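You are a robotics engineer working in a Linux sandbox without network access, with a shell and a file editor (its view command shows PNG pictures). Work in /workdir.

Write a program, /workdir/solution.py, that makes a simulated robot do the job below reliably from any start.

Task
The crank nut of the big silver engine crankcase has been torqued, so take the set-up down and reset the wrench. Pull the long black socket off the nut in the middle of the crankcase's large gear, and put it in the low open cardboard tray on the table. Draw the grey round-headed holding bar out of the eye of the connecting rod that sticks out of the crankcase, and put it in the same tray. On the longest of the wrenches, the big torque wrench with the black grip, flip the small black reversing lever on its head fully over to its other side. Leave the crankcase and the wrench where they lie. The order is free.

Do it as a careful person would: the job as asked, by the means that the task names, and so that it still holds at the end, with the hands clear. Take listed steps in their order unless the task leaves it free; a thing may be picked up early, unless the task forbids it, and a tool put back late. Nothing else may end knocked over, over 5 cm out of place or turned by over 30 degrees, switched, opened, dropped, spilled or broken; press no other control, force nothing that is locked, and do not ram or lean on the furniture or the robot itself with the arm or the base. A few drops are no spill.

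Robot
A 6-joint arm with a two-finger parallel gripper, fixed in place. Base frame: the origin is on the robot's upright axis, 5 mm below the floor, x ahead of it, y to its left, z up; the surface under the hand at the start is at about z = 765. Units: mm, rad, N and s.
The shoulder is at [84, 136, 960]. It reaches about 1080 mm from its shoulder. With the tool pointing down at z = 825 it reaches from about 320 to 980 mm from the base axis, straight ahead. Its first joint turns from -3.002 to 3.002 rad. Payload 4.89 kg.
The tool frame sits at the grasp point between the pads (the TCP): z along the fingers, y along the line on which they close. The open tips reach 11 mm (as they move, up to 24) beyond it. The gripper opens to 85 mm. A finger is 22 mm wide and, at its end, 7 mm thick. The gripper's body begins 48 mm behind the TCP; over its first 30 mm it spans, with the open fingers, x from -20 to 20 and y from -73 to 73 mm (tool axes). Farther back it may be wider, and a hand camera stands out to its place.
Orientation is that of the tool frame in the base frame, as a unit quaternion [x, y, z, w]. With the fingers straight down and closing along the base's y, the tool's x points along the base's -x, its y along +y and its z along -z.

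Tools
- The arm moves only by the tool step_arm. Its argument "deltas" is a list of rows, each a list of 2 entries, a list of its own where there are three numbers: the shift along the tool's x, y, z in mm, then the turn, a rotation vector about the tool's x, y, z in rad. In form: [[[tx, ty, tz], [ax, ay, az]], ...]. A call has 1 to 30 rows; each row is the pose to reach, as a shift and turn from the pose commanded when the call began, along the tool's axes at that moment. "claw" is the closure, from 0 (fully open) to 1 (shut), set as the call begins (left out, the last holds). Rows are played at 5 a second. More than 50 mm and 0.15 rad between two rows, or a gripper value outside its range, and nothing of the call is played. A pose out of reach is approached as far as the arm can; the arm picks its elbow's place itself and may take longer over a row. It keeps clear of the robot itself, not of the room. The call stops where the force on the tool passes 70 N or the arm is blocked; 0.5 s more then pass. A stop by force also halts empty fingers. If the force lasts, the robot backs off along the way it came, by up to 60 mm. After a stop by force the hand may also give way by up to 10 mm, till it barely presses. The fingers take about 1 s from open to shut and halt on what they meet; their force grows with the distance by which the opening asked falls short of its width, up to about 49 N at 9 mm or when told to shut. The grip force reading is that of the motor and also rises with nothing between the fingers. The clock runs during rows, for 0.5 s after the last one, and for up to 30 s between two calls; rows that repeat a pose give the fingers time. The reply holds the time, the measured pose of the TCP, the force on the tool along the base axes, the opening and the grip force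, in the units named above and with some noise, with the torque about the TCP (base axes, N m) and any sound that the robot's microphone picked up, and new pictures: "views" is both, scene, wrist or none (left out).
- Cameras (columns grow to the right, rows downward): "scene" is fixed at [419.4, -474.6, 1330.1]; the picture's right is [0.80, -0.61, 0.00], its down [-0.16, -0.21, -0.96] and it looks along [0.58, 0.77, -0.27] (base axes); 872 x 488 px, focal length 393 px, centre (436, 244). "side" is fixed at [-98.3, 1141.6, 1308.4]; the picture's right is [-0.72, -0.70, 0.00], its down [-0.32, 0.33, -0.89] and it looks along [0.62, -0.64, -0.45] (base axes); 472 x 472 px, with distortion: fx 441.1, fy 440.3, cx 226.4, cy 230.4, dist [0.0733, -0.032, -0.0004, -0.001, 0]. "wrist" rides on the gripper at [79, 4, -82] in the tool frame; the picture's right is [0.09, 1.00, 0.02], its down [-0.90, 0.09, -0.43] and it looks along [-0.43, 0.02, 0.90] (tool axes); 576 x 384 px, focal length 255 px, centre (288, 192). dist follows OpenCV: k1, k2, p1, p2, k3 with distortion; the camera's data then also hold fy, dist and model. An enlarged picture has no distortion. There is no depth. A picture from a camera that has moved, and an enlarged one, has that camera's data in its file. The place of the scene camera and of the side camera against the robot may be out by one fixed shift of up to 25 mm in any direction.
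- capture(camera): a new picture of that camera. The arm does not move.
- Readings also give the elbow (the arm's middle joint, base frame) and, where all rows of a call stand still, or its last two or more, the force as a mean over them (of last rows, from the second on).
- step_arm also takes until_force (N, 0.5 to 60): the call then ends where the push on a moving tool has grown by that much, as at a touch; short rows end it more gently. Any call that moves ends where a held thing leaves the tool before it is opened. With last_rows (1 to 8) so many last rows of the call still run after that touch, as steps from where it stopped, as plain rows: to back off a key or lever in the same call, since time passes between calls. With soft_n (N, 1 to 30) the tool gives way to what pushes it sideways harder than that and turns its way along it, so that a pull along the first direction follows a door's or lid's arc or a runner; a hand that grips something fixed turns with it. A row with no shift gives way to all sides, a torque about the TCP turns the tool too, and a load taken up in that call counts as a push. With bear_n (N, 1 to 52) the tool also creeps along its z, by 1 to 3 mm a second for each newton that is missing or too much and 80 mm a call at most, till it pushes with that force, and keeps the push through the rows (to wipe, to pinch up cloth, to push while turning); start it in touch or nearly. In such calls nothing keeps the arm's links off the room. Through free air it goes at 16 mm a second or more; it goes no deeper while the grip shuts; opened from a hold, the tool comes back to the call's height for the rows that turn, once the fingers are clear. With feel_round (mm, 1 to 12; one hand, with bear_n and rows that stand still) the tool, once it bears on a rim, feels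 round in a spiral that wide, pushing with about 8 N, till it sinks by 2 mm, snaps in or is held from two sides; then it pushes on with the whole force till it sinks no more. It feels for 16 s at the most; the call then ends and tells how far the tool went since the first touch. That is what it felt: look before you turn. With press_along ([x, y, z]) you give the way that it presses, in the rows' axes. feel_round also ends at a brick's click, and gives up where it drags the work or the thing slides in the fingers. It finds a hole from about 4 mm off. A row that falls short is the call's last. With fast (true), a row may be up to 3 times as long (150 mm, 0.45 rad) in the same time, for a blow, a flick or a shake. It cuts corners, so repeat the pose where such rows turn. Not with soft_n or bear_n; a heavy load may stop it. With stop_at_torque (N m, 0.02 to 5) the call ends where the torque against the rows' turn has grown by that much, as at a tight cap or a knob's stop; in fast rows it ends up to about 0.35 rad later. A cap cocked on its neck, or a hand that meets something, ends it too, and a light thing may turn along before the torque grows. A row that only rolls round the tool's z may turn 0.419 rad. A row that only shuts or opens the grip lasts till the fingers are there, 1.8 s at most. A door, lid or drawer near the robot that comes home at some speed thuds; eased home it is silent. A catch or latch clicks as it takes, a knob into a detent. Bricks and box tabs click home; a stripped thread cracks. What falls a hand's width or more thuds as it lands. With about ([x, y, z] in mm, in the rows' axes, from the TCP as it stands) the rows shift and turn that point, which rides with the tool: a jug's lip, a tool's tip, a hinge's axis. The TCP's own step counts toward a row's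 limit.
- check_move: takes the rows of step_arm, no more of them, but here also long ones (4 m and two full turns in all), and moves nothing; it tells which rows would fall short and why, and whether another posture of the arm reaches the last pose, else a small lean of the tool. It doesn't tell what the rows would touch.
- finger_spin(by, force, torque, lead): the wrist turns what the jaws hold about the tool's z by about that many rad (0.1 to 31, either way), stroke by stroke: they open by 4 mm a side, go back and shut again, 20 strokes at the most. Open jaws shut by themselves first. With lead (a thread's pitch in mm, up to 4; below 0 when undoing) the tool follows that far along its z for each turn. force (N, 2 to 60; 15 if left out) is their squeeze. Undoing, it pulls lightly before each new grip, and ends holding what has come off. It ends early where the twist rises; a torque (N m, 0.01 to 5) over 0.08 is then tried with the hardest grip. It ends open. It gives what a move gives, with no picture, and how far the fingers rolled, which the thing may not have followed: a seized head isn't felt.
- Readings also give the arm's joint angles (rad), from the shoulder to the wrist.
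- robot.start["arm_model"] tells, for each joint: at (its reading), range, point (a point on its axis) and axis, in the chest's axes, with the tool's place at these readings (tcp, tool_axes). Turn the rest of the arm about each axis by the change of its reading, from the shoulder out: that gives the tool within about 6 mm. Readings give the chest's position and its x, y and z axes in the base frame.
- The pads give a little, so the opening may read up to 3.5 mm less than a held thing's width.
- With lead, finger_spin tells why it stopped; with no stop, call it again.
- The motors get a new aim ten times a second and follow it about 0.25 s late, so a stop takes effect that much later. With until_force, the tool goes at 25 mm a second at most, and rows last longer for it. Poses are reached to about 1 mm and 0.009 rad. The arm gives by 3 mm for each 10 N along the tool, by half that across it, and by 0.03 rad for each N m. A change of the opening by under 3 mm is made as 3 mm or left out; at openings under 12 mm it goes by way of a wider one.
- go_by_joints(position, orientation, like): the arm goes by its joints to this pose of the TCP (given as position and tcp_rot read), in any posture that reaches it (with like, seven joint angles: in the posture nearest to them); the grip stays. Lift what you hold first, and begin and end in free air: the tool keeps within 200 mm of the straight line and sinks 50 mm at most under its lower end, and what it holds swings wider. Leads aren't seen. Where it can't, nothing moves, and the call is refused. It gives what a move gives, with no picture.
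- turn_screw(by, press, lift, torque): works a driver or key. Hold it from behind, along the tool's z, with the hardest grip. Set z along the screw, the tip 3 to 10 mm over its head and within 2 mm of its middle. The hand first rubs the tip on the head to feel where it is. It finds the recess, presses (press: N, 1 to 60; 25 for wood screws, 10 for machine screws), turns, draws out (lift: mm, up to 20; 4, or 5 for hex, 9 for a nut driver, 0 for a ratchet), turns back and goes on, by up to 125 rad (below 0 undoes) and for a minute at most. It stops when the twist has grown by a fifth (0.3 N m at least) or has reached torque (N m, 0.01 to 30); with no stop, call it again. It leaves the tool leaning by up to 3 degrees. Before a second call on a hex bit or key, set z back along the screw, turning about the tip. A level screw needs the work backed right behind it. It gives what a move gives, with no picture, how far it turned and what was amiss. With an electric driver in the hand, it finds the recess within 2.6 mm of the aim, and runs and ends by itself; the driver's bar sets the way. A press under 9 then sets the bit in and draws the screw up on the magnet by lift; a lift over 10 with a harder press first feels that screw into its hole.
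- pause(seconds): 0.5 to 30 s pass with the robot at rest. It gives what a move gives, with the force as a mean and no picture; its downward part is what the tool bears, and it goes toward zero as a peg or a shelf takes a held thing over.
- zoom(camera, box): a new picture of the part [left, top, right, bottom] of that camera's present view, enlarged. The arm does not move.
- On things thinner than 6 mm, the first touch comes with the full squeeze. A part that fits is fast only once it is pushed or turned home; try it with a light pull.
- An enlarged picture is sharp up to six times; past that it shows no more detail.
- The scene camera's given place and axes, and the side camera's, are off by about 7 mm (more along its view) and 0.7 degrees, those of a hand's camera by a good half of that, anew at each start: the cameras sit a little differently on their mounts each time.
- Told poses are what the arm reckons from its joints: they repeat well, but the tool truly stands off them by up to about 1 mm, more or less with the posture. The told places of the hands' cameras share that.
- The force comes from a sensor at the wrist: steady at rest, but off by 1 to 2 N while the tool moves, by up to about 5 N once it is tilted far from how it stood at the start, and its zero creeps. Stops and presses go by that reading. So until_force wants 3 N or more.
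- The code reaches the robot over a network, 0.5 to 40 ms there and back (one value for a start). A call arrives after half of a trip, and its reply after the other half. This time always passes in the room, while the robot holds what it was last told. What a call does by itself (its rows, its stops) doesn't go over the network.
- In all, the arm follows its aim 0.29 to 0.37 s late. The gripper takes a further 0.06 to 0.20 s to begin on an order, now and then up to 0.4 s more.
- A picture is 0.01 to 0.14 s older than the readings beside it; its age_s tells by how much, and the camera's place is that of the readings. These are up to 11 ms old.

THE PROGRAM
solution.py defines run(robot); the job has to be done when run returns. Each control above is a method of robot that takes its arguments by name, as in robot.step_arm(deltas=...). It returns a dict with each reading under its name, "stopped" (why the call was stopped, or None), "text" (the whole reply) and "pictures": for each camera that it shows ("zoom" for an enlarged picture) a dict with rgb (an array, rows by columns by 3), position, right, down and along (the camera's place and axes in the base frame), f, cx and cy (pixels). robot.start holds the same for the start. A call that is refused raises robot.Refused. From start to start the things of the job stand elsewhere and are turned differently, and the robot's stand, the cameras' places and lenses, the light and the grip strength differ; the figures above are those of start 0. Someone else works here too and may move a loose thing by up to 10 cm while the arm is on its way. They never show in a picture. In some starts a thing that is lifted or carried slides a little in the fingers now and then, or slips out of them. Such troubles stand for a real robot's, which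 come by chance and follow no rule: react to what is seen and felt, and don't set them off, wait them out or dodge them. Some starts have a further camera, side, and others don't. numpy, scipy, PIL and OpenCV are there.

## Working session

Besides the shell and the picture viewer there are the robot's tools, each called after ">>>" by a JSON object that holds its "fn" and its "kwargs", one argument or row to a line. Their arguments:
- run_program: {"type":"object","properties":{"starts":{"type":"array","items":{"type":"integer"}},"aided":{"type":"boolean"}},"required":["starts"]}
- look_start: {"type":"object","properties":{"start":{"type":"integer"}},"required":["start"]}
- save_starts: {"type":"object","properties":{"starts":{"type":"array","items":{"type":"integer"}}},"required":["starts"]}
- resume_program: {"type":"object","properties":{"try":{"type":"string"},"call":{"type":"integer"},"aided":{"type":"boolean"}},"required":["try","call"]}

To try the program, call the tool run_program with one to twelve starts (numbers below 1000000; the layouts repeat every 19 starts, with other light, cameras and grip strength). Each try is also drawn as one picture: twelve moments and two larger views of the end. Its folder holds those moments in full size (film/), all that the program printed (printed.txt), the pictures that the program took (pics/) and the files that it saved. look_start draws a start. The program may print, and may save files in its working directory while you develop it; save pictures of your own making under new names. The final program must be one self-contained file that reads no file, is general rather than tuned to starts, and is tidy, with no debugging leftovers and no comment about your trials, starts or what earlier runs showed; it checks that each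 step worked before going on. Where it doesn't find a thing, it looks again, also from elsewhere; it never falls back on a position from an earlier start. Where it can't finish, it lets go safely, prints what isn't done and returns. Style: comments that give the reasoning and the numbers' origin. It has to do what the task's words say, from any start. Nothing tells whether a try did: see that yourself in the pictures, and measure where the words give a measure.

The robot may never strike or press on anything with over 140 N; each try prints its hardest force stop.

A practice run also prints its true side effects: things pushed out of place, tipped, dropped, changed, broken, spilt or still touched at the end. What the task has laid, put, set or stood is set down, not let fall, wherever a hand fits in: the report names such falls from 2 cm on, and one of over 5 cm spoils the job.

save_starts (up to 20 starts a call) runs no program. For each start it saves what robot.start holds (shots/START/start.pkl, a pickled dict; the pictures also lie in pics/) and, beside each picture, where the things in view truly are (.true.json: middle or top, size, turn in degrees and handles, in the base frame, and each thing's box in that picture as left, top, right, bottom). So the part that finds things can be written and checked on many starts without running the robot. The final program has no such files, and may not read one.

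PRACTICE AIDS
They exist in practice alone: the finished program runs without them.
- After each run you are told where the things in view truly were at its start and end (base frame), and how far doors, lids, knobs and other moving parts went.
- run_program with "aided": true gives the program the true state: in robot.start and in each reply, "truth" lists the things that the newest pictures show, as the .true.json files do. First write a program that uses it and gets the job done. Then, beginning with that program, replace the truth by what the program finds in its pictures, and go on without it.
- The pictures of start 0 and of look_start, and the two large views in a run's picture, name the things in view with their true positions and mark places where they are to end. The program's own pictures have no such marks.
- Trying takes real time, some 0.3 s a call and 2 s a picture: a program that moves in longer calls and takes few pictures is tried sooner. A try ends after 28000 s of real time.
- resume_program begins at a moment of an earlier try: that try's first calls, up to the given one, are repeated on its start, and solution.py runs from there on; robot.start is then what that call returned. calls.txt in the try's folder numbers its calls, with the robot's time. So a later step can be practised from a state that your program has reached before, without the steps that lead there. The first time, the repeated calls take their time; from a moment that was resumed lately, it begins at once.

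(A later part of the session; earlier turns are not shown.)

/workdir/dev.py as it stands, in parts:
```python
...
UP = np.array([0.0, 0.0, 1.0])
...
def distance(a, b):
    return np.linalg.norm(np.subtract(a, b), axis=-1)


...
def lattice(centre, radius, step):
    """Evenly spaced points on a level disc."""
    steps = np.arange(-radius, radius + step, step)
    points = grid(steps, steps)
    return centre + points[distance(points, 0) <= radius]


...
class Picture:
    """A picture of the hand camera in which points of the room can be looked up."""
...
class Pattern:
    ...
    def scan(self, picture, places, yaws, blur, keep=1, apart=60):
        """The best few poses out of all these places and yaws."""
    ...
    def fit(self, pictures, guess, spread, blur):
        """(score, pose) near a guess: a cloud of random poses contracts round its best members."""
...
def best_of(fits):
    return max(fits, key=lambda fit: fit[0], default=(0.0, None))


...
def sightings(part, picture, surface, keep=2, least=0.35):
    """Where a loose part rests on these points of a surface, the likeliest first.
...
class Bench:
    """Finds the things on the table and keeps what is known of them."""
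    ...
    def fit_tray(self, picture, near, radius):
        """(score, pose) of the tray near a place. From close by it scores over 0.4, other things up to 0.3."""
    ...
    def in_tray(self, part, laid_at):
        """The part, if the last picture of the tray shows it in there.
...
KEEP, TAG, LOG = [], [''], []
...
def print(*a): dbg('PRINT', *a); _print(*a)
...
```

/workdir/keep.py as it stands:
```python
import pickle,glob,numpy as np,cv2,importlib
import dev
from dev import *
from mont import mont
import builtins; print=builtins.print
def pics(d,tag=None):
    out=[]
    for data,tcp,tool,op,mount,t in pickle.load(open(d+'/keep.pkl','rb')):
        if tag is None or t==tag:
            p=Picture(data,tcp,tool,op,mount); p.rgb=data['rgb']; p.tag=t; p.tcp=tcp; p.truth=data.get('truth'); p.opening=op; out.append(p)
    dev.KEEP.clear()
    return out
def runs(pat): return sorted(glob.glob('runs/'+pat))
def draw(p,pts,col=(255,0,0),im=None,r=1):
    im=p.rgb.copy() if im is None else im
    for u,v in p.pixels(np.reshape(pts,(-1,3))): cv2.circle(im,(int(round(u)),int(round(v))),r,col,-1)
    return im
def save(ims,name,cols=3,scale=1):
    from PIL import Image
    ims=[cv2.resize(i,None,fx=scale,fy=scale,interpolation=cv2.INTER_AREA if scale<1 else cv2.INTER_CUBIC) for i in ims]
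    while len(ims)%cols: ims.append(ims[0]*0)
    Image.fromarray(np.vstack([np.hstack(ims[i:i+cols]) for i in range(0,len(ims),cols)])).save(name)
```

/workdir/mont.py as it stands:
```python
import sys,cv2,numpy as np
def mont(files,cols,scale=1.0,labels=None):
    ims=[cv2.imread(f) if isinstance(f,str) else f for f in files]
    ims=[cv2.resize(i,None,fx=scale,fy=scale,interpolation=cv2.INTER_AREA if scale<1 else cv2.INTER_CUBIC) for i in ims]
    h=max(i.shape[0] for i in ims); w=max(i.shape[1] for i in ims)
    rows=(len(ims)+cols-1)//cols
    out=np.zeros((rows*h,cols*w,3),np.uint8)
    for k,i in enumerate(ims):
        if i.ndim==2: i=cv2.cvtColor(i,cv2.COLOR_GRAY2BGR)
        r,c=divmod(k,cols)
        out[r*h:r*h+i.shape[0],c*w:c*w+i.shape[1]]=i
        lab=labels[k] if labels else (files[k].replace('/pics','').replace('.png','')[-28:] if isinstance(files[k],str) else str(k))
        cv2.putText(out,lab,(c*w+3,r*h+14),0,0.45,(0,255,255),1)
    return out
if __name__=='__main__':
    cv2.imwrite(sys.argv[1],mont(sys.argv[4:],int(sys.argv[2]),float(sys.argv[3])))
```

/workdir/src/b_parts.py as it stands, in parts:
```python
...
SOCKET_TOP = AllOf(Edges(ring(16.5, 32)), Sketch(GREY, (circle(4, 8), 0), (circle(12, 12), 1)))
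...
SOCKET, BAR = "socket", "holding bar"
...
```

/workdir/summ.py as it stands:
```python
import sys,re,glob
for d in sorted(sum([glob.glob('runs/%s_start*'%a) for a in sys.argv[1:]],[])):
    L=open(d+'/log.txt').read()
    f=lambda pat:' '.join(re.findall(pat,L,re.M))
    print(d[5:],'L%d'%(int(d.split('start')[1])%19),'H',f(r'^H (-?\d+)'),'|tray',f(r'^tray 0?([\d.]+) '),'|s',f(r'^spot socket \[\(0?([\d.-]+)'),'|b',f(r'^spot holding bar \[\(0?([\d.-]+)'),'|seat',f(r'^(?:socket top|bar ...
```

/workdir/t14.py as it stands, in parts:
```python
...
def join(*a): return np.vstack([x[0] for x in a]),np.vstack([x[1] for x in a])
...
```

>>> {"fn": "run_program", "kwargs": {
  "starts": [40001,40002,40003,40004,40005,40006,40007,40008,40009,40010,40011,40012]
}}

```text
start 40001: the program ran to its end; ended at 193 s after 99 calls; force stops 0; side effects: none; picture: runs/038_start40001/film.png
truly, at the start (base frame, mm): deep socket middle [828.0, 134.0, 960.0], turned -114.0 degrees; card tray top [523.0, 612.0, 764.0], turned 152.0 degrees; crank holding bar middle [816.0, 31.0, 898.0], turned -118.0 degrees; funnel middle [464.0, 322.0, 822.0], turned -140.0 degrees
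truly, at the end (base frame, mm): deep socket middle [574.0, 614.0, 803.0], turned -52.0 degrees; card tray top [523.0, 612.0, 764.0], turned 152.0 degrees; crank holding bar middle [479.0, 629.0, 779.0], turned -28.0 degrees; large torque wrench reversing lever middle [826.0, 333.0, 786.0], turned to 50.0 degrees (shut 0.0, open 50.0); large torque wrench square drive middle [840.0, 362.0, 791.0], turned to -0.0 degrees (shut 0.0, open 360.0); crank nut middle [842.0, 126.0, 930.0], turned -114.0 degrees; small idler gear middle [910.0, 139.0, 937.0], turned to -0.0 degrees (shut 0.0, open 360.0); small torque wrench setting grip middle [737.0, 415.0, 777.0], turned to 0.0 degrees (shut 0.0, open 270.0); large starter gear middle [848.0, 122.0, 916.0], turned to 0.0 degrees (shut 0.0, open 360.0); engine crankcase middle [930.0, 249.0, 853.0], turned -114.0 degrees; bubble wrap middle [882.0, 409.0, 763.0]; small torque wrench middle [879.0, 468.0, 777.0], turned -160.0 degrees; can lid middle [913.0, 659.0, 942.0], turned -21.0 degrees; large torque wrench middle [762.0, 232.0, 774.0], turned -121.0 degrees; taper punch middle [845.0, 486.0, 767.0], turned 110.0 degrees; extension bar middle [953.0, 458.0, 777.0], turned -160.0 degrees
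truly, parts that move: large starter gear turns from 0 (shut) to 360 (open) degrees: 0 at the start, 0 to 0 on the way, 0 at the end; small idler gear turns from 0 (shut) to 360 (open) degrees: -0 at the start, -0 to -0 on the way, -0 at the end; crankshaft turns from 0 (shut) to 360 (open) degrees: -0.2 at the start, -0.2 to -0.2 on the way, -0.2 at the end; connecting rod turns from 0 (shut) to 360 (open) degrees: -12.3 at the start, -12.3 to -12.3 on the way, -12.3 at the end; cam chain turns from -100 (shut) to 100 (open) degrees: -1.5 at the start, -1.5 to -1.5 on the way, -1.5 at the end; cam chain turns from -100 (shut) to 100 (open) degrees: 1.4 at the start, 1.4 to 1.4 on the way, 1.4 at the end; chain tensioner guide turns from 0 (shut) to 12 (open) degrees: -0 at the start, -0 to -0 on the way, -0 at the end; cam chain turns from -100 (shut) to 100 (open) degrees: -5.5 at the start, -5.6 to -5.5 on the way, -5.6 at the end
Done: socket and bar are in the tray, and the lever is over.

start 40002: the program ran to its end; ended at 178 s after 89 calls; force stops 0; side effects: none; picture: runs/038_start40002/film.png
truly, at the start (base frame, mm): deep socket middle [817.0, 234.0, 962.0], turned -106.0 degrees; crank holding bar middle [819.0, 130.0, 900.0], turned -110.0 degrees; large torque wrench reversing lever middle [781.0, 434.0, 788.0], turned to -0.0 degrees (shut 0.0, open 50.0); large torque wrench setting grip middle [630.0, 104.0, 780.0], turned to 0.0 degrees (shut 0.0, open 270.0); connecting rod middle [829.0, 162.0, 878.0], turned to -12.3 degrees (shut 0.0, open 360.0); chain tensioner guide middle [882.0, 80.0, 876.0], turned to -0.0 degrees (shut 0.0, open 12.0)
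truly, at the end (base frame, mm): deep socket middle [540.0, 591.0, 804.0], turned -25.0 degrees; crank holding bar middle [450.0, 560.0, 780.0], turned -2.0 degrees; large torque wrench reversing lever middle [786.0, 431.0, 788.0], turned to 50.0 degrees (shut 0.0, open 50.0); large torque wrench square drive middle [796.0, 461.0, 792.0], turned to -0.0 degrees (shut 0.0, open 360.0); crank nut middle [832.0, 228.0, 931.0], turned -106.0 degrees; small idler gear middle [896.0, 250.0, 938.0], turned to -0.0 degrees (shut 0.0, open 360.0); small torque wrench setting grip middle [688.0, 499.0, 778.0], turned to 0.0 degrees (shut 0.0, open 270.0); large starter gear middle [838.0, 225.0, 917.0], turned to 0.0 degrees (shut 0.0, open 360.0); engine crankcase middle [901.0, 361.0, 854.0], turned -106.0 degrees; bubble wrap middle [832.0, 514.0, 765.0]; small torque wrench middle [821.0, 571.0, 779.0], turned -152.0 degrees; large torque wrench middle [733.0, 324.0, 776.0], turned -115.0 degrees; can lid middle [829.0, 766.0, 944.0], turned -14.0 degrees; taper punch middle [785.0, 585.0, 768.0], turned 118.0 degrees; crankshaft middle [856.0, 217.0, 877.0], turned to -0.2 degrees (shut 0.0, open 360.0); extension bar middle [895.0, 572.0, 779.0], turned -152.0 degrees
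truly, parts that move: large torque wrench reversing lever turns from 0 (shut) to 50 (open) degrees: -0 at the start, -0 to 50 on the way, 50 at the end; large torque wrench setting grip turns from 0 (shut) to 270 (open) degrees: 0 at the start, 0 to 0 on the way, 0 at the end; connecting rod turns from 0 (shut) to 360 (open) degrees: -12.3 at the start, -12.3 to -12.3 on the way, -12.3 at the end; chain tensioner guide turns from 0 (shut) to 12 (open) degrees: -0 at the start, -0 to -0 on the way, -0 at the end; large starter gear turns from 0 (shut) to 360 (open) degrees: 0 at the start, 0 to 0 on the way, 0 at the end; small idler gear turns from 0 (shut) to 360 (open) degrees: -0 at the start, -0 to -0 on the way, -0 at the end; crankshaft turns from 0 (shut) to 360 (open) degrees: -0.2 at the start, -0.2 to -0.2 on the way, -0.2 at the end; cam chain turns from -100 (shut) to 100 (open) degrees: -1.5 at the start, -1.5 to -1.5 on the way, -1.5 at the end
Done: socket and bar are in the tray, and the lever is over.

start 40003: the program ran to its end; ended at 189 s after 96 calls; force stops 0; side effects: none; picture: runs/038_start40003/film.png
truly, at the start (base frame, mm): deep socket middle [435.0, 720.0, 952.0], turned -63.0 degrees; card tray top [37.0, 630.0, 756.0], turned -24.0 degrees; crank holding bar middle [508.0, 646.0, 890.0], turned -66.0 degrees; large torque wrench reversing lever middle [272.0, 840.0, 778.0], turned to -0.0 degrees (shut 0.0, open 50.0)
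truly, at the end (base frame, mm): deep socket middle [86.0, 639.0, 795.0], turned -49.0 degrees; card tray top [37.0, 631.0, 756.0], turned -25.0 degrees; crank holding bar middle [0.0, 652.0, 770.0], turned -24.0 degrees; large torque wrench reversing lever middle [278.0, 842.0, 778.0], turned to 50.0 degrees (shut 0.0, open 50.0); large torque wrench square drive middle [265.0, 870.0, 783.0], turned to 0.0 degrees (shut 0.0, open 360.0); crank nut middle [450.0, 726.0, 922.0], turned -63.0 degrees; small idler gear middle [482.0, 787.0, 928.0], turned to -0.0 degrees (shut 0.0, open 360.0); small torque wrench setting grip middle [159.0, 824.0, 769.0], turned to 0.0 degrees (shut 0.0, open 270.0); large starter gear middle [457.0, 728.0, 908.0], turned to 0.0 degrees (shut 0.0, open 360.0); engine crankcase middle [409.0, 871.0, 845.0], turned -62.0 degrees; bubble wrap middle [254.0, 934.0, 755.0]; small torque wrench middle [206.0, 968.0, 769.0], turned -108.0 degrees; taper punch middle [170.0, 953.0, 758.0], turned 162.0 degrees; large torque wrench middle [316.0, 728.0, 766.0], turned -70.0 degrees; can lid middle [77.0, 1114.0, 934.0], turned 30.0 degrees; small torque wrench reversing lever middle [230.0, 1005.0, 771.0], turned to 0.0 degrees (shut 0.0, open 50.0)
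truly, parts that move: large torque wrench reversing lever turns from 0 (shut) to 50 (open) degrees: -0 at the start, -0 to 50 on the way, 50 at the end; large starter gear turns from 0 (shut) to 360 (open) degrees: 0 at the start, 0 to 0 on the way, 0 at the end; small idler gear turns from 0 (shut) to 360 (open) degrees: -0 at the start, -0 to -0 on the way, -0 at the end; crankshaft turns from 0 (shut) to 360 (open) degrees: -0.2 at the start, -0.2 to -0.2 on the way, -0.2 at the end; connecting rod turns from 0 (shut) to 360 (open) degrees: -12.3 at the start, -12.3 to -12 on the way, -12.3 at the end; cam chain turns from -100 (shut) to 100 (open) degrees: -1.5 at the start, -1.5 to -1.5 on the way, -1.5 at the end; cam chain turns from -100 (shut) to 100 (open) degrees: 1.4 at the start, 1.4 to 1.4 on the way, 1.4 at the end; chain tensioner guide turns from 0 (shut) to 12 (open) degrees: -0 at the start, -0 to -0 on the way, -0 at the end
Not done: the socket is not seen in the tray.

start 40004: the program ran to its end; ended at 201 s after 99 calls; force stops 0; side effects: none; picture: runs/038_start40004/film.png
truly, at the start (base frame, mm): deep socket middle [784.0, 162.0, 956.0], turned -111.0 degrees; card tray top [503.0, 761.0, 760.0], turned 133.0 degrees; crank holding bar middle [777.0, 59.0, 894.0], turned -115.0 degrees
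truly, at the end (base frame, mm): deep socket middle [549.0, 748.0, 799.0], turned -73.0 degrees; card tray top [503.0, 761.0, 760.0], turned 133.0 degrees; crank holding bar middle [468.0, 788.0, 774.0], turned -46.0 degrees; large torque wrench reversing lever middle [771.0, 361.0, 782.0], turned to 50.0 degrees (shut 0.0, open 50.0); large torque wrench square drive middle [783.0, 390.0, 787.0], turned to 0.0 degrees (shut 0.0, open 360.0); crank nut middle [798.0, 154.0, 926.0], turned -111.0 degrees; small idler gear middle [865.0, 171.0, 933.0], turned to -0.0 degrees (shut 0.0, open 360.0); large starter gear middle [805.0, 151.0, 912.0], turned to 0.0 degrees (shut 0.0, open 360.0); small torque wrench setting grip middle [678.0, 437.0, 773.0], turned to 0.0 degrees (shut 0.0, open 270.0); engine crankcase middle [879.0, 282.0, 849.0], turned -111.0 degrees; bubble wrap middle [823.0, 439.0, 759.0]; small torque wrench middle [816.0, 498.0, 773.0], turned -156.0 degrees; can lid middle [840.0, 691.0, 938.0], turned -18.0 degrees; large torque wrench middle [711.0, 257.0, 770.0], turned -119.0 degrees; taper punch middle [781.0, 514.0, 762.0], turned 113.0 degrees; extension bar middle [890.0, 492.0, 773.0], turned -156.0 degrees
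truly, parts that move: large torque wrench reversing lever turns from 0 (shut) to 50 (open) degrees: -0 at the start, -0 to 50 on the way, 50 at the end; large starter gear turns from 0 (shut) to 360 (open) degrees: 0 at the start, 0 to 0 on the way, 0 at the end; small idler gear turns from 0 (shut) to 360 (open) degrees: -0 at the start, -0 to -0 on the way, -0 at the end; crankshaft turns from 0 (shut) to 360 (open) degrees: -0.2 at the start, -0.2 to -0.2 on the way, -0.2 at the end; connecting rod turns from 0 (shut) to 360 (open) degrees: -12.3 at the start, -12.3 to -12.1 on the way, -12.3 at the end; cam chain turns from -100 (shut) to 100 (open) degrees: -1.5 at the start, -1.5 to -1.5 on the way, -1.5 at the end; cam chain turns from -100 (shut) to 100 (open) degrees: 1.4 at the start, 1.4 to 1.4 on the way, 1.4 at the end; chain tensioner guide turns from 0 (shut) to 12 (open) degrees: -0 at the start, -0 to -0 on the way, -0 at the end
Done: socket and bar are in the tray, and the lever is over.

start 40005: the program ran to its end; ended at 184 s after 90 calls; force stops 0; side effects: none; picture: runs/038_start40005/film.png
truly, at the start (base frame, mm): deep socket middle [749.0, -444.0, 953.0], turned -153.0 degrees; card tray top [745.0, 108.0, 756.0], turned -134.0 degrees; crank holding bar middle [674.0, -516.0, 891.0], turned -157.0 degrees; large torque wrench reversing lever middle [870.0, -281.0, 779.0], turned to -0.0 degrees (shut 0.0, open 50.0); large torque wrench setting grip middle [526.0, -397.0, 771.0], turned to 0.0 degrees (shut 0.0, open 270.0)
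truly, at the end (base frame, mm): deep socket middle [795.0, 98.0, 795.0], turned -76.0 degrees; card tray top [745.0, 108.0, 756.0], turned -134.0 degrees; crank holding bar middle [710.0, 143.0, 771.0], turned -45.0 degrees; large torque wrench reversing lever middle [872.0, -287.0, 779.0], turned to 50.0 degrees (shut 0.0, open 50.0); large torque wrench square drive middle [900.0, -274.0, 784.0], turned to -0.0 degrees (shut 0.0, open 360.0); crank nut middle [754.0, -459.0, 923.0], turned -153.0 degrees; small torque wrench setting grip middle [854.0, -169.0, 769.0], turned to 0.0 degrees (shut 0.0, open 270.0); small idler gear middle [815.0, -491.0, 929.0], turned to -0.0 degrees (shut 0.0, open 360.0); large starter gear middle [756.0, -466.0, 909.0], turned to 0.0 degrees (shut 0.0, open 360.0); engine crankcase middle [899.0, -419.0, 846.0], turned -153.0 degrees; bubble wrap middle [963.0, -264.0, 756.0]; small torque wrench middle [998.0, -217.0, 770.0], turned 161.0 degrees; taper punch middle [983.0, -181.0, 759.0], turned 71.0 degrees; large torque wrench middle [757.0, -323.0, 767.0], turned -161.0 degrees; can lid middle [1145.0, -89.0, 935.0], turned -60.0 degrees; extension bar middle [1049.0, -271.0, 770.0], turned 161.0 degrees
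truly, parts that move: large torque wrench reversing lever turns from 0 (shut) to 50 (open) degrees: -0 at the start, -0 to 50 on the way, 50 at the end; large torque wrench setting grip turns from 0 (shut) to 270 (open) degrees: 0 at the start, 0 to 0 on the way, 0 at the end; large starter gear turns from 0 (shut) to 360 (open) degrees: 0 at the start, 0 to 0 on the way, 0 at the end; small idler gear turns from 0 (shut) to 360 (open) degrees: -0 at the start, -0 to -0 on the way, -0 at the end; crankshaft turns from 0 (shut) to 360 (open) degrees: -0.2 at the start, -0.2 to -0.2 on the way, -0.2 at the end; connecting rod turns from 0 (shut) to 360 (open) degrees: -12.3 at the start, -12.3 to -12.2 on the way, -12.2 at the end; cam chain turns from -100 (shut) to 100 (open) degrees: -1.5 at the start, -1.5 to -1.5 on the way, -1.5 at the end; chain tensioner guide turns from 0 (shut) to 12 (open) degrees: -0 at the start, -0 to -0 on the way, -0 at the end
Done: socket and bar are in the tray, and the lever is over.

start 40006: the program ran to its end; ended at 202 s after 99 calls; force stops 0; side effects: none; picture: runs/038_start40006/film.png
truly, at the start (base frame, mm): deep socket middle [849.0, 193.0, 961.0], turned -112.0 degrees; card tray top [634.0, 715.0, 764.0], turned 1.0 degrees; crank holding bar middle [840.0, 89.0, 899.0], turned -115.0 degrees; measuring jug middle [495.0, 438.0, 833.0], turned 60.0 degrees; lube cap middle [433.0, 611.0, 851.0], turned 107.0 degrees
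truly, at the end (base frame, mm): deep socket middle [683.0, 744.0, 803.0], turned -33.0 degrees; card tray top [634.0, 715.0, 764.0], turned 1.0 degrees; crank holding bar middle [594.0, 716.0, 779.0], turned 2.0 degrees; large torque wrench reversing lever middle [838.0, 392.0, 787.0], turned to 50.0 degrees (shut 0.0, open 50.0); large torque wrench square drive middle [851.0, 420.0, 791.0], turned to -0.0 degrees (shut 0.0, open 360.0); crank nut middle [863.0, 185.0, 930.0], turned -112.0 degrees; small idler gear middle [930.0, 201.0, 937.0], turned to -0.0 degrees (shut 0.0, open 360.0); small torque wrench setting grip middle [747.0, 470.0, 777.0], turned to 0.0 degrees (shut 0.0, open 270.0); large starter gear middle [869.0, 181.0, 916.0], turned to 0.0 degrees (shut 0.0, open 360.0); engine crankcase middle [945.0, 311.0, 853.0], turned -112.0 degrees; bubble wrap middle [892.0, 469.0, 763.0]; can lid middle [913.0, 721.0, 943.0], turned -19.0 degrees; small torque wrench middle [886.0, 528.0, 777.0], turned -157.0 degrees; taper punch middle [852.0, 545.0, 767.0], turned 112.0 degrees; large torque wrench middle [774.0, 290.0, 775.0], turned -121.0 degrees; extension bar middle [960.0, 521.0, 777.0], turned -157.0 degrees
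truly, parts that move: large starter gear turns from 0 (shut) to 360 (open) degrees: 0 at the start, 0 to 0 on the way, 0 at the end; small idler gear turns from 0 (shut) to 360 (open) degrees: -0 at the start, -0 to -0 on the way, -0 at the end; crankshaft turns from 0 (shut) to 360 (open) degrees: -0.2 at the start, -0.2 to -0.2 on the way, -0.2 at the end; connecting rod turns from 0 (shut) to 360 (open) degrees: -12.3 at the start, -12.3 to -12.1 on the way, -12.3 at the end; cam chain turns from -100 (shut) to 100 (open) degrees: -1.5 at the start, -1.5 to -1.5 on the way, -1.5 at the end; chain tensioner guide turns from 0 (shut) to 12 (open) degrees: -0 at the start, -0 to -0 on the way, -0 at the end; cam chain turns from -100 (shut) to 100 (open) degrees: 1.4 at the start, 1.4 to 1.4 on the way, 1.4 at the end; cam chain turns from -100 (shut) to 100 (open) degrees: -5.5 at the start, -5.6 to -5.5 on the way, -5.6 at the end
Done: socket and bar are in the tray, and the lever is over.

start 40007: the program ran to its end; ended at 187 s after 93 calls; force stops 0; side effects: none; picture: runs/038_start40007/film.png
truly, at the start (base frame, mm): deep socket middle [612.0, 604.0, 954.0], turned -67.0 degrees; card tray top [49.0, 680.0, 758.0], turned -96.0 degrees; crank holding bar middle [679.0, 525.0, 892.0], turned -70.0 degrees; large torque wrench reversing lever middle [457.0, 735.0, 780.0], turned to -0.0 degrees (shut 0.0, open 50.0); lube cap middle [173.0, 435.0, 844.0], turned 179.0 degrees; assembly lube bottle middle [173.0, 435.0, 799.0], turned 179.0 degrees
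truly, at the end (base frame, mm): deep socket middle [96.0, 704.0, 797.0], turned -36.0 degrees; card tray top [49.0, 680.0, 758.0], turned -96.0 degrees; crank holding bar middle [1.0, 685.0, 772.0], turned -5.0 degrees; large torque wrench reversing lever middle [463.0, 737.0, 780.0], turned to 50.0 degrees (shut 0.0, open 50.0); large torque wrench square drive middle [453.0, 766.0, 785.0], turned to -0.0 degrees (shut 0.0, open 360.0); small idler gear middle [663.0, 667.0, 930.0], turned to -0.0 degrees (shut 0.0, open 360.0); small torque wrench setting grip middle [344.0, 727.0, 770.0], turned to 0.0 degrees (shut 0.0, open 270.0); engine crankcase middle [596.0, 756.0, 847.0], turned -67.0 degrees; small torque wrench middle [401.0, 867.0, 771.0], turned -112.0 degrees; bubble wrap middle [446.0, 830.0, 757.0]; large starter gear middle [634.0, 610.0, 910.0], turned to 0.0 degrees (shut 0.0, open 360.0); small torque wrench reversing lever middle [428.0, 902.0, 773.0], turned to 0.0 degrees (shut 0.0, open 50.0); taper punch middle [365.0, 855.0, 760.0], turned 157.0 degrees; extension bar middle [458.0, 914.0, 771.0], turned -112.0 degrees; large torque wrench middle [490.0, 620.0, 768.0], turned -76.0 degrees; crankshaft middle [654.0, 616.0, 869.0], turned to -0.2 degrees (shut 0.0, open 360.0)
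truly, parts that move: large torque wrench reversing lever turns from 0 (shut) to 50 (open) degrees: -0 at the start, -0 to 50 on the way, 50 at the end; large starter gear turns from 0 (shut) to 360 (open) degrees: 0 at the start, 0 to 0 on the way, 0 at the end; small idler gear turns from 0 (shut) to 360 (open) degrees: -0 at the start, -0 to -0 on the way, -0 at the end; crankshaft turns from 0 (shut) to 360 (open) degrees: -0.2 at the start, -0.2 to -0.2 on the way, -0.2 at the end; connecting rod turns from 0 (shut) to 360 (open) degrees: -12.3 at the start, -12.3 to -12.3 on the way, -12.3 at the end; chain tensioner guide turns from 0 (shut) to 12 (open) degrees: -0 at the start, -0 to -0 on the way, -0 at the end; cam chain turns from -100 (shut) to 100 (open) degrees: -3.1 at the start, -3.1 to -3.1 on the way, -3.1 at the end; large torque wrench square drive turns from 0 (shut) to 360 (open) degrees: -0 at the start, -0 to -0 on the way, -0 at the end
Done: socket and bar are in the tray, and the lever is over.

start 40008: the program ran to its end; ended at 181 s after 89 calls; force stops 0; side effects: none; picture: runs/038_start40008/film.png
truly, at the start (base frame, mm): deep socket middle [586.0, 650.0, 963.0], turned -69.0 degrees; card tray top [116.0, 578.0, 767.0], turned 38.0 degrees; crank holding bar middle [650.0, 568.0, 901.0], turned -73.0 degrees; large torque wrench reversing lever middle [437.0, 788.0, 789.0], turned to -0.0 degrees (shut 0.0, open 50.0); lid middle [398.0, 413.0, 978.0], turned 157.0 degrees; motor oil bottle middle [398.0, 413.0, 874.0], turned 157.0 degrees; low cardboard tray middle [116.0, 578.0, 788.0], turned 38.0 degrees
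truly, at the end (base frame, mm): deep socket middle [133.0, 626.0, 805.0], turned 11.0 degrees; card tray top [116.0, 578.0, 767.0], turned 38.0 degrees; crank holding bar middle [79.0, 549.0, 781.0], turned 38.0 degrees; large torque wrench reversing lever middle [443.0, 789.0, 789.0], turned to 50.0 degrees (shut 0.0, open 50.0); large torque wrench square drive middle [434.0, 819.0, 794.0], turned to -0.0 degrees (shut 0.0, open 360.0); crank nut middle [602.0, 654.0, 933.0], turned -69.0 degrees; small idler gear middle [640.0, 711.0, 939.0], turned to -0.0 degrees (shut 0.0, open 360.0); small torque wrench setting grip middle [323.0, 784.0, 779.0], turned to 0.0 degrees (shut 0.0, open 270.0); large starter gear middle [609.0, 655.0, 919.0], turned to 0.0 degrees (shut 0.0, open 360.0); engine crankcase middle [577.0, 802.0, 856.0], turned -69.0 degrees; bubble wrap middle [430.0, 883.0, 766.0]; large torque wrench middle [467.0, 672.0, 777.0], turned -77.0 degrees; small torque wrench middle [386.0, 922.0, 780.0], turned -115.0 degrees; taper punch middle [349.0, 911.0, 769.0], turned 155.0 degrees; small torque wrench reversing lever middle [414.0, 956.0, 782.0], turned to 0.0 degrees (shut 0.0, open 50.0); can lid middle [275.0, 1082.0, 945.0], turned 23.0 degrees
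truly, parts that move: large torque wrench reversing lever turns from 0 (shut) to 50 (open) degrees: -0 at the start, -0 to 50 on the way, 50 at the end; large starter gear turns from 0 (shut) to 360 (open) degrees: 0 at the start, 0 to 0 on the way, 0 at the end; small idler gear turns from 0 (shut) to 360 (open) degrees: -0 at the start, -0 to -0 on the way, -0 at the end; crankshaft turns from 0 (shut) to 360 (open) degrees: -0.2 at the start, -0.2 to -0.2 on the way, -0.2 at the end; connecting rod turns from 0 (shut) to 360 (open) degrees: -12.3 at the start, -12.3 to -12.3 on the way, -12.3 at the end; cam chain turns from -100 (shut) to 100 (open) degrees: -1.5 at the start, -1.5 to -1.5 on the way, -1.5 at the end; cam chain turns from -100 (shut) to 100 (open) degrees: 1.4 at the start, 1.4 to 1.4 on the way, 1.4 at the end; chain tensioner guide turns from 0 (shut) to 12 (open) degrees: -0 at the start, -0 to -0 on the way, -0 at the end
Done: socket and bar are in the tray, and the lever is over.

start 40009: the program ran to its end; ended at 193 s after 92 calls; force stops 0; side effects: none; picture: runs/038_start40009/film.png
truly, at the start (base frame, mm): deep socket middle [842.0, 97.0, 961.0], turned -114.0 degrees; card tray top [521.0, 725.0, 764.0], turned -65.0 degrees; crank holding bar middle [830.0, -6.0, 899.0], turned -117.0 degrees; large starter gear middle [861.0, 85.0, 916.0], turned to 0.0 degrees (shut 0.0, open 360.0); large torque wrench setting grip middle [639.0, -7.0, 779.0], turned to 0.0 degrees (shut 0.0, open 270.0); connecting rod middle [844.0, 24.0, 877.0], turned to -12.3 degrees (shut 0.0, open 360.0); cam chain middle [797.0, -1.0, 808.0], turned to -3.1 degrees (shut -100.0, open 100.0); crankshaft middle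 [879.0, 74.0, 876.0], turned to -0.2 degrees (shut 0.0, open 360.0); small idler gear middle [923.0, 102.0, 937.0], turned to -0.0 degrees (shut 0.0, open 360.0); cam chain middle [818.0, -5.0, 818.0], turned to -5.5 degrees (shut -100.0, open 100.0); cam chain middle [842.0, -10.0, 830.0], turned to 1.4 degrees (shut -100.0, open 100.0)
truly, at the end (base frame, mm): deep socket middle [562.0, 698.0, 803.0], turned -88.0 degrees; card tray top [521.0, 725.0, 764.0], turned -65.0 degrees; crank holding bar middle [501.0, 756.0, 779.0], turned -66.0 degrees; large torque wrench reversing lever middle [839.0, 296.0, 787.0], turned to 50.0 degrees (shut 0.0, open 50.0); large torque wrench square drive middle [852.0, 324.0, 791.0], turned to -0.0 degrees (shut 0.0, open 360.0); crank nut middle [856.0, 88.0, 930.0], turned -114.0 degrees; small idler gear middle [923.0, 102.0, 937.0], turned to -0.0 degrees (shut 0.0, open 360.0); large starter gear middle [861.0, 85.0, 916.0], turned to 0.0 degrees (shut 0.0, open 360.0); small torque wrench setting grip middle [749.0, 377.0, 777.0], turned to 0.0 degrees (shut 0.0, open 270.0); engine crankcase middle [942.0, 212.0, 853.0], turned -114.0 degrees; bubble wrap middle [895.0, 372.0, 764.0]; small torque wrench middle [891.0, 430.0, 777.0], turned -159.0 degrees; large torque wrench middle [774.0, 195.0, 775.0], turned -121.0 degrees; taper punch middle [857.0, 449.0, 767.0], turned 110.0 degrees; can lid middle [925.0, 622.0, 943.0], turned -21.0 degrees; small torque wrench reversing lever middle [935.0, 435.0, 780.0], turned to 0.0 degrees (shut 0.0, open 50.0)
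truly, parts that move: large starter gear turns from 0 (shut) to 360 (open) degrees: 0 at the start, 0 to 0 on the way, 0 at the end; large torque wrench setting grip turns from 0 (shut) to 270 (open) degrees: 0 at the start, 0 to 0 on the way, 0 at the end; connecting rod turns from 0 (shut) to 360 (open) degrees: -12.3 at the start, -12.3 to -12.2 on the way, -12.3 at the end; cam chain turns from -100 (shut) to 100 (open) degrees: -3.1 at the start, -3.1 to -3.1 on the way, -3.1 at the end; crankshaft turns from 0 (shut) to 360 (open) degrees: -0.2 at the start, -0.2 to -0.2 on the way, -0.2 at the end; small idler gear turns from 0 (shut) to 360 (open) degrees: -0 at the start, -0 to -0 on the way, -0 at the end; cam chain turns from -100 (shut) to 100 (open) degrees: -5.5 at the start, -5.6 to -5.5 on the way, -5.6 at the end; cam chain turns from -100 (shut) to 100 (open) degrees: 1.4 at the start, 1.4 to 1.4 on the way, 1.4 at the end
Done: socket and bar are in the tray, and the lever is over.

start 40010: the program ran to its end; ended at 194 s after 98 calls; force stops 0; side effects: none; picture: runs/038_start40010/film.png
truly, at the start (base frame, mm): deep socket middle [861.0, 67.0, 966.0], turned -106.0 degrees; card tray top [557.0, 657.0, 769.0], turned -120.0 degrees; crank holding bar middle [862.0, -36.0, 904.0], turned -110.0 degrees; paint can middle [471.0, 310.0, 844.0], turned 149.0 degrees
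truly, at the end (base frame, mm): deep socket middle [610.0, 661.0, 808.0], turned -54.0 degrees; crank holding bar middle [516.0, 677.0, 784.0], turned -29.0 degrees; large torque wrench reversing lever middle [833.0, 265.0, 792.0], turned to 50.0 degrees (shut 0.0, open 50.0); large torque wrench square drive middle [843.0, 294.0, 797.0], turned to -0.0 degrees (shut 0.0, open 360.0); small idler gear middle [941.0, 83.0, 942.0], turned to -0.0 degrees (shut 0.0, open 360.0); crank nut middle [876.0, 61.0, 936.0], turned -107.0 degrees; can lid middle [876.0, 599.0, 948.0], turned -14.0 degrees; small torque wrench setting grip middle [734.0, 334.0, 782.0], turned to 0.0 degrees (shut 0.0, open 270.0); small torque wrench middle [867.0, 405.0, 783.0], turned -152.0 degrees; engine crankcase middle [946.0, 194.0, 859.0], turned -106.0 degrees; bubble wrap middle [878.0, 347.0, 769.0]; large starter gear middle [882.0, 58.0, 922.0], turned to 0.0 degrees (shut 0.0, open 360.0); taper punch middle [831.0, 418.0, 773.0], turned 118.0 degrees; extension bar middle [942.0, 404.0, 783.0], turned -152.0 degrees; large torque wrench middle [783.0, 156.0, 780.0], turned -113.0 degrees; crankshaft middle [901.0, 50.0, 881.0], turned to -0.2 degrees (shut 0.0, open 360.0)
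truly, parts that move: large starter gear turns from 0 (shut) to 360 (open) degrees: 0 at the start, 0 to 0 on the way, 0 at the end; small idler gear turns from 0 (shut) to 360 (open) degrees: -0 at the start, -0 to -0 on the way, -0 at the end; crankshaft turns from 0 (shut) to 360 (open) degrees: -0.2 at the start, -0.2 to -0.2 on the way, -0.2 at the end; connecting rod turns from 0 (shut) to 360 (open) degrees: -12.3 at the start, -12.3 to -12 on the way, -12.3 at the end; cam chain turns from -100 (shut) to 100 (open) degrees: -1.5 at the start, -1.5 to -1.5 on the way, -1.5 at the end; chain tensioner guide turns from 0 (shut) to 12 (open) degrees: -0 at the start, -0 to -0 on the way, -0 at the end; cam chain turns from -100 (shut) to 100 (open) degrees: 1.4 at the start, 1.4 to 1.4 on the way, 1.4 at the end; cam chain turns from -100 (shut) to 100 (open) degrees: -5.5 at the start, -5.6 to -5.5 on the way, -5.6 at the end
Done: socket and bar are in the tray, and the lever is over.

start 40011: the program ran to its end; ended at 190 s after 93 calls; force stops 0; side effects: none; picture: runs/038_start40011/film.png
truly, at the start (base frame, mm): deep socket middle [770.0, 273.0, 959.0], turned -106.0 degrees; card tray top [396.0, 764.0, 763.0], turned -173.0 degrees; crank holding bar middle [772.0, 170.0, 897.0], turned -110.0 degrees; measuring jug middle [403.0, 426.0, 831.0], turned 143.0 degrees; large starter gear middle [791.0, 264.0, 915.0], turned to 0.0 degrees (shut 0.0, open 360.0); large torque wrench setting grip middle [584.0, 143.0, 777.0], turned to 0.0 degrees (shut 0.0, open 270.0); connecting rod middle [783.0, 202.0, 875.0], turned to -12.3 degrees (shut 0.0, open 360.0); crankshaft middle [810.0, 256.0, 875.0], turned to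 -0.2 degrees (shut 0.0, open 360.0); small idler gear middle [849.0, 290.0, 935.0], turned to -0.0 degrees (shut 0.0, open 360.0); large torque wrench middle [685.0, 363.0, 773.0], turned -115.0 degrees; cam chain middle [740.0, 171.0, 807.0], turned to -3.1 degrees (shut -100.0, open 100.0); cam chain middle [761.0, 170.0, 817.0], turned to -5.5 degrees (shut -100.0, open 100.0); cam chain middle [785.0, 168.0, 828.0], turned to 1.4 degrees (shut -100.0, open 100.0)
truly, at the end (base frame, mm): deep socket middle [437.0, 796.0, 802.0], turned -23.0 degrees; card tray top [396.0, 764.0, 763.0], turned -173.0 degrees; crank holding bar middle [352.0, 757.0, 777.0], turned 8.0 degrees; large torque wrench reversing lever middle [740.0, 470.0, 785.0], turned to 50.0 degrees (shut 0.0, open 50.0); large torque wrench square drive middle [749.0, 500.0, 790.0], turned to -0.0 degrees (shut 0.0, open 360.0); small idler gear middle [849.0, 290.0, 935.0], turned to -0.0 degrees (shut 0.0, open 360.0); crank nut middle [785.0, 267.0, 929.0], turned -106.0 degrees; small torque wrench setting grip middle [640.0, 538.0, 776.0], turned to 0.0 degrees (shut 0.0, open 270.0); engine crankcase middle [854.0, 401.0, 852.0], turned -106.0 degrees; large starter gear middle [791.0, 264.0, 915.0], turned to 0.0 degrees (shut 0.0, open 360.0); bubble wrap middle [784.0, 553.0, 762.0]; small torque wrench middle [773.0, 611.0, 776.0], turned -151.0 degrees; can lid middle [780.0, 806.0, 941.0], turned -13.0 degrees; taper punch middle [736.0, 624.0, 765.0], turned 118.0 degrees; extension bar middle [847.0, 611.0, 776.0], turned -151.0 degrees; large torque wrench middle [691.0, 361.0, 773.0], turned -113.0 degrees
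truly, parts that move: large starter gear turns from 0 (shut) to 360 (open) degrees: 0 at the start, 0 to 0 on the way, 0 at the end; large torque wrench setting grip turns from 0 (shut) to 270 (open) degrees: 0 at the start, 0 to 0 on the way, 0 at the end; connecting rod turns from 0 (shut) to 360 (open) degrees: -12.3 at the start, -12.3 to -12.3 on the way, -12.3 at the end; crankshaft turns from 0 (shut) to 360 (open) degrees: -0.2 at the start, -0.2 to -0.2 on the way, -0.2 at the end; small idler gear turns from 0 (shut) to 360 (open) degrees: -0 at the start, -0 to -0 on the way, -0 at the end; cam chain turns from -100 (shut) to 100 (open) degrees: -3.1 at the start, -3.1 to -3.1 on the way, -3.1 at the end; cam chain turns from -100 (shut) to 100 (open) degrees: -5.5 at the start, -5.6 to -5.5 on the way, -5.6 at the end; cam chain turns from -100 (shut) to 100 (open) degrees: 1.4 at the start, 1.4 to 1.4 on the way, 1.4 at the end
Done: socket and bar are in the tray, and the lever is over.

start 40012: the program ran to its end; ended at 179 s after 92 calls; force stops 0; side effects: none; picture: runs/038_start40012/film.png
truly, at the start (base frame, mm): deep socket middle [809.0, 109.0, 954.0], turned -113.0 degrees; card tray top [475.0, 551.0, 758.0], turned -62.0 degrees; crank holding bar middle [799.0, 6.0, 892.0], turned -116.0 degrees; large torque wrench reversing lever middle [796.0, 311.0, 780.0], turned to -0.0 degrees (shut 0.0, open 50.0); large starter gear middle [829.0, 97.0, 910.0], turned to 0.0 degrees (shut 0.0, open 360.0); large torque wrench setting grip middle [609.0, 0.0, 772.0], turned to 0.0 degrees (shut 0.0, open 270.0); connecting rod middle [814.0, 36.0, 871.0], turned to -12.3 degrees (shut 0.0, open 360.0)
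truly, at the end (base frame, mm): deep socket middle [517.0, 525.0, 797.0], turned -93.0 degrees; card tray top [475.0, 551.0, 758.0], turned -62.0 degrees; crank holding bar middle [459.0, 582.0, 773.0], turned -62.0 degrees; large torque wrench reversing lever middle [801.0, 307.0, 780.0], turned to 50.0 degrees (shut 0.0, open 50.0); large torque wrench square drive middle [814.0, 336.0, 785.0], turned to 0.0 degrees (shut 0.0, open 360.0); small torque wrench setting grip middle [710.0, 387.0, 771.0], turned to 0.0 degrees (shut 0.0, open 270.0); small idler gear middle [890.0, 116.0, 931.0], turned to -0.0 degrees (shut 0.0, open 360.0); can lid middle [880.0, 636.0, 936.0], turned -20.0 degrees; bubble wrap middle [856.0, 385.0, 757.0]; small torque wrench middle [851.0, 443.0, 771.0], turned -158.0 degrees; engine crankcase middle [907.0, 226.0, 847.0], turned -112.0 degrees; large starter gear middle [829.0, 97.0, 910.0], turned to 0.0 degrees (shut 0.0, open 360.0); taper punch middle [816.0, 461.0, 761.0], turned 112.0 degrees; large torque wrench middle [739.0, 205.0, 768.0], turned -120.0 degrees; extension bar middle [925.0, 435.0, 771.0], turned -158.0 degrees; small ratchet middle [822.0, 541.0, 764.0], turned -166.0 degrees
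truly, parts that move: large torque wrench reversing lever turns from 0 (shut) to 50 (open) degrees: -0 at the start, -0 to 50 on the way, 50 at the end; large starter gear turns from 0 (shut) to 360 (open) degrees: 0 at the start, 0 to 0 on the way, 0 at the end; large torque wrench setting grip turns from 0 (shut) to 270 (open) degrees: 0 at the start, 0 to 0 on the way, 0 at the end; connecting rod turns from 0 (shut) to 360 (open) degrees: -12.3 at the start, -12.3 to -12.2 on the way, -12.3 at the end; small idler gear turns from 0 (shut) to 360 (open) degrees: -0 at the start, -0 to -0 on the way, -0 at the end; crankshaft turns from 0 (shut) to 360 (open) degrees: -0.2 at the start, -0.2 to -0.2 on the way, -0.2 at the end; cam chain turns from -100 (shut) to 100 (open) degrees: -1.5 at the start, -1.5 to -1.5 on the way, -1.5 at the end; chain tensioner guide turns from 0 (shut) to 12 (open) degrees: -0 at the start, -0 to -0 on the way, -0 at the end
Done: socket and bar are in the tray, and the lever is over.
```

```bash
cd /workdir; ls runs/038_start40003/pics; grep -n "zoom\|capture" runs/038_start40003/calls.txt | cut -c1-150
```

```text
000_scene.json
000_scene.png
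000_side.json
000_side.png
000_wrist.json
000_wrist.png
003_wrist.json
003_wrist.png
007_wrist.json
007_wrist.png
011_wrist.json
011_wrist.png
014_zoom.json
014_zoom.png
018_zoom.json
018_zoom.png
023_zoom.json
023_zoom.png
027_zoom.json
027_zoom.png
031_wrist.json
031_wrist.png
035_zoom.json
035_zoom.png
039_zoom.json
039_zoom.png
049_zoom.json
049_zoom.png
061_zoom.json
061_zoom.png
065_zoom.json
065_zoom.png
077_zoom.json
077_zoom.png
091_zoom.json
091_zoom.png
096_wrist.json
096_wrist.png
100_zoom.json
100_zoom.png
105_zoom.json
105_zoom.png
121_zoom.json
121_zoom.png
3:3 4.7 s capture
6:6 7.5 s capture
9:9 11.8 s capture
12:12 16.7 s zoom
15:15 21.6 s zoom
19:19 29.9 s zoom
22:22 34.9 s zoom
26:26 39.7 s capture
29:29 43.5 s zoom
32:32 48.2 s zoom
40:40 65.3 s zoom
49:49 83.8 s zoom
52:52 90.4 s zoom
61:61 109.0 s zoom
72:72 134.4 s zoom
76:76 142.1 s capture
79:79 150.8 s zoom
83:83 159.6 s zoom
96:96 188.7 s zoom
```

```bash
cd /workdir && python - <<'E'
from keep import *
from PIL import Image
ims=[np.array(Image.open(f'runs/038_start40003/pics/{n}_zoom.png').convert('RGB')) for n in ('061','077','091')]
print([i.shape for i in ims])
save(ims,'v/t40003.png',3,0.8)
E
```

```text
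[(384, 576, 3), (384, 576, 3), (384, 576, 3)]
```

View /workdir/v/t40003.png

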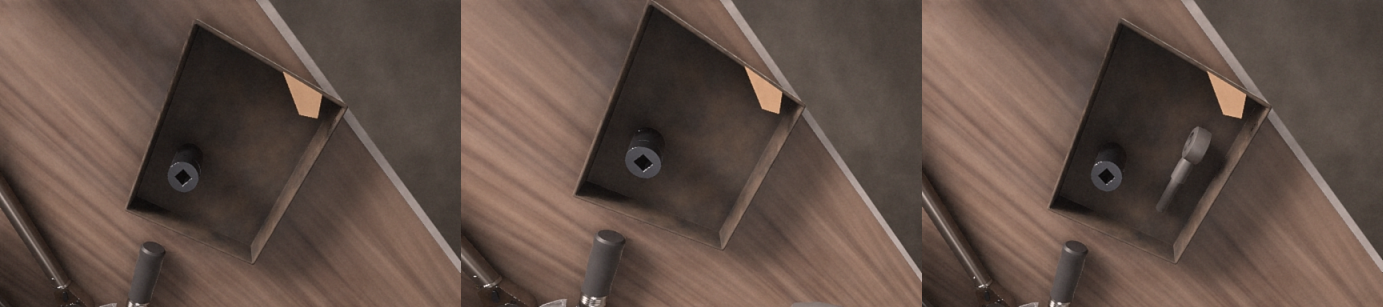

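```bash
cd /workdir && cat runs/038_start40003/pics/091_zoom.json; cat > t40.py <<'E'
from keep import *
from PIL import Image
import json,sys
def load(f):
    j=json.load(open(f+'.json')); j=j.get('camera',j)
    d=dict(j); d['rgb']=np.array(Image.open(f+'.png').convert('RGB'))
    p=Picture(d,np.array([0,0,5000.]),np.eye(3),85,np.zeros(6)); p.hidden[:]=False; p.rgb=d['rgb']; return p
if __name__=='__main__':
  for n in ('061','077','091'):
    p=load(f'runs/038_start40003/pics/{n}_zoom')
    b=Bench(None); b.table=752.
    s,b.tray=b.fit_tray(p,np.array([37,630,752.]),40); b.tray_picture=p
    dev.LOG.clear()
    r=b.in_tray(SOCKET,np.array([86,639,756.]))
    print(n,s,b.tray,r and r[:2]); print('\n'.join(dev.LOG))
E
python t40.py
```

```text
{"position": [42.7, 501.9, 1242.2], "right": [-0.9993, -0.0367, 0.0024], "down": [-0.0298, 0.8474, 0.5301], "along": [-0.0215, 0.5297, -0.8479], "f": 491.5, "cx": 290.7, "cy": 343.7, "age_s": 0.024}061 0.47297224 [ 40.97 628.77 752.     2.72   0.98] (0.4414641216603069, array([ 87.64, 635.63, 795.  ,  -0.01]))
spot socket [(0.27, 1, array([ 46.9 , 529.33, 772.5 ,   2.72])), (0.22, 0, array([ 85.11, 627.96, 795.  ,   0.21])), (0.19, 1, array([121.08, 691.52, 772.5 ,  -0.24]))]
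spot socket [(0.44, 0, array([ 87.64, 635.63, 795.  ,  -0.01])), (0.4, 0, array([ 86.28, 633.85, 795.  ,   0.02])), (0.19, 1, array([ 89.77, 631.29, 772.5 ,   1.54]))]
077 0.48560697 [ 39.67 630.31 752.     2.72   0.98] (0.4388499699959175, array([ 85.85, 634.72, 795.  ,   0.15]))
spot socket [(0.44, 0, array([ 85.85, 634.72, 795.  ,   0.15])), (0.26, 1, array([ 46.07, 530.46, 772.5 ,   2.74])), (0.23, 1, array([120.22, 693.47, 772.5 ,  -0.28]))]
091 0.52301174 [ 41.43 629.49 752.     2.71   0.98] (0.4225372273325546, array([ 87.32, 634.12, 795.  ,   0.04]))
spot socket [(0.28, 1, array([ 44.73, 528.69, 772.5 ,   2.72])), (0.22, 1, array([-17.67, 655.38, 772.5 ,   1.04])), (0.17, 0, array([ -2.7 , 663.12, 795.  ,  -0.58]))]
spot socket [(0.42, 0, array([ 87.32, 634.12, 795.  ,   0.04])), (0.19, 1, array([ 89.27, 629.59, 772.5 ,   1.51])), (0.18, 1, array([105.83, 649.37, 772.5 ,   0.59]))]
```

```bash
cd /workdir && python summ.py 021 022 024 025 035 037 | grep -o "|s [^|]*|b [^|]*" | tr '\n' ' '; echo; cat > t41.py <<'E'
from t40 import *
rng=np.random.default_rng(1)
for n in ('061','091'):
    p=load(f'runs/038_start40003/pics/{n}_zoom')
    out=[]
    for k in range(14):
        table=752+rng.normal()*1.5
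        laid=np.r_[np.array([87,635])+rng.normal(size=2)*4,table+4]
        floor=lattice(np.r_[np.array([41,629])+rng.uniform(-3,3,2),table+4],140,5); near=floor[distance(floor,laid)<25]
        f=sightings(SOCKET,p,near,least=-1)
        top=best_of(SOCKET_TOP.fit([p],r,(2,2,0,0),0.7) for r in SOCKET_TOP.scan(p,near+UP*78,[0],2))
        out.append((round(float(f[0].score),2),round(float(top[0]),2)))
    print(n,out,top[1])
E
python t41.py
```

```text
|s .23 .62 .64 .66 |b .26 .62  |s .21 .6 .62 .56 |b .28 .56  |s .19 .62 .62 .62 |b .17 .54  |s .2 .65 .66 .63 |b .31 .54  |s .26 .62 .65 .62 |b .16 .57  |s .21 .39 .44 .44 |b .29 .53  |s .67 .66 .66 .66 |b .59  |s .6 .6 .6 .6 |b .51  |s .59 .57 .59 .58 |b .57  |s .66 .65 .64 .64 |b .59  |s .66 .65 .64 |b .5  |s .62 .63 .63 |b .56  |s .54 .54 .53 |b .6  |s .61 .61 .62 |b .58  |s .59 .61 .59 |b .51  |s .66 .63 .66 |b .3 .29  |s .53 .51 .5 |b .51  |s .68 .65 .67 |b .6  |s .59 .6 .61 |b .55  |s .64 .64 .64 |b .56  |s .66 .69 .67 |b .57  |s .62 .6 .63 |b .63  |s .65 .63 .66 |b .56  |s .6 .62 .64 |b .56  |s .51 .52 .52 |b .58  |s .64 .59 .61 |b .5  |s .59 .59 .58 |b .58  |s .63 .62 .61 |b .53  |s .52 .52 .49 |b .53  |s .67 .68 .68 |b .6  |s .59 .61 .61 |b .59  |s .56 .52 .54 |b .6  |s .59 .58 .57 |b .55  |s .65 .61 .61 |b .47  |s .68 .72 .71 |b .54  |s .61 .64 .58 |b .47  |s .58 .59 .53 |b .36  |s .63 .65 .66 |b .58  |s .51 .5 .51 |b .55  |s .61 .58 .61 |b .48  |s .66 .63 .64 |b .51  |s .64 .62 .63 |b .61  |s .61 .59 .63 |b .35  |s .64 .64 .63 |b .56  
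061 [(0.44, 0.29), (0.4, 0.29), (0.22, 0.34), (0.19, 0.29), (0.39, 0.29), (0.22, 0.33), (0.22, 0.29), (0.19, 0.25), (0.26, 0.29), (0.22, 0.3), (0.18, 0.35), (0.4, 0.29), (0.43, 0.3), (0.19, 0.29)] [ 70.79 613.24 834.3    0.  ]
091 [(0.19, 0.22), (0.19, 0.32), (0.19, 0.33), (0.38, 0.33), (0.36, 0.32), (0.19, 0.33), (0.35, 0.32), (0.19, 0.33), (0.19, 0.32), (0.22, 0.32), (0.19, 0.32), (0.18, 0.34), (0.19, 0.33), (0.19, 0.32)] [ 74.73 606.55 833.74   0.  ]
```

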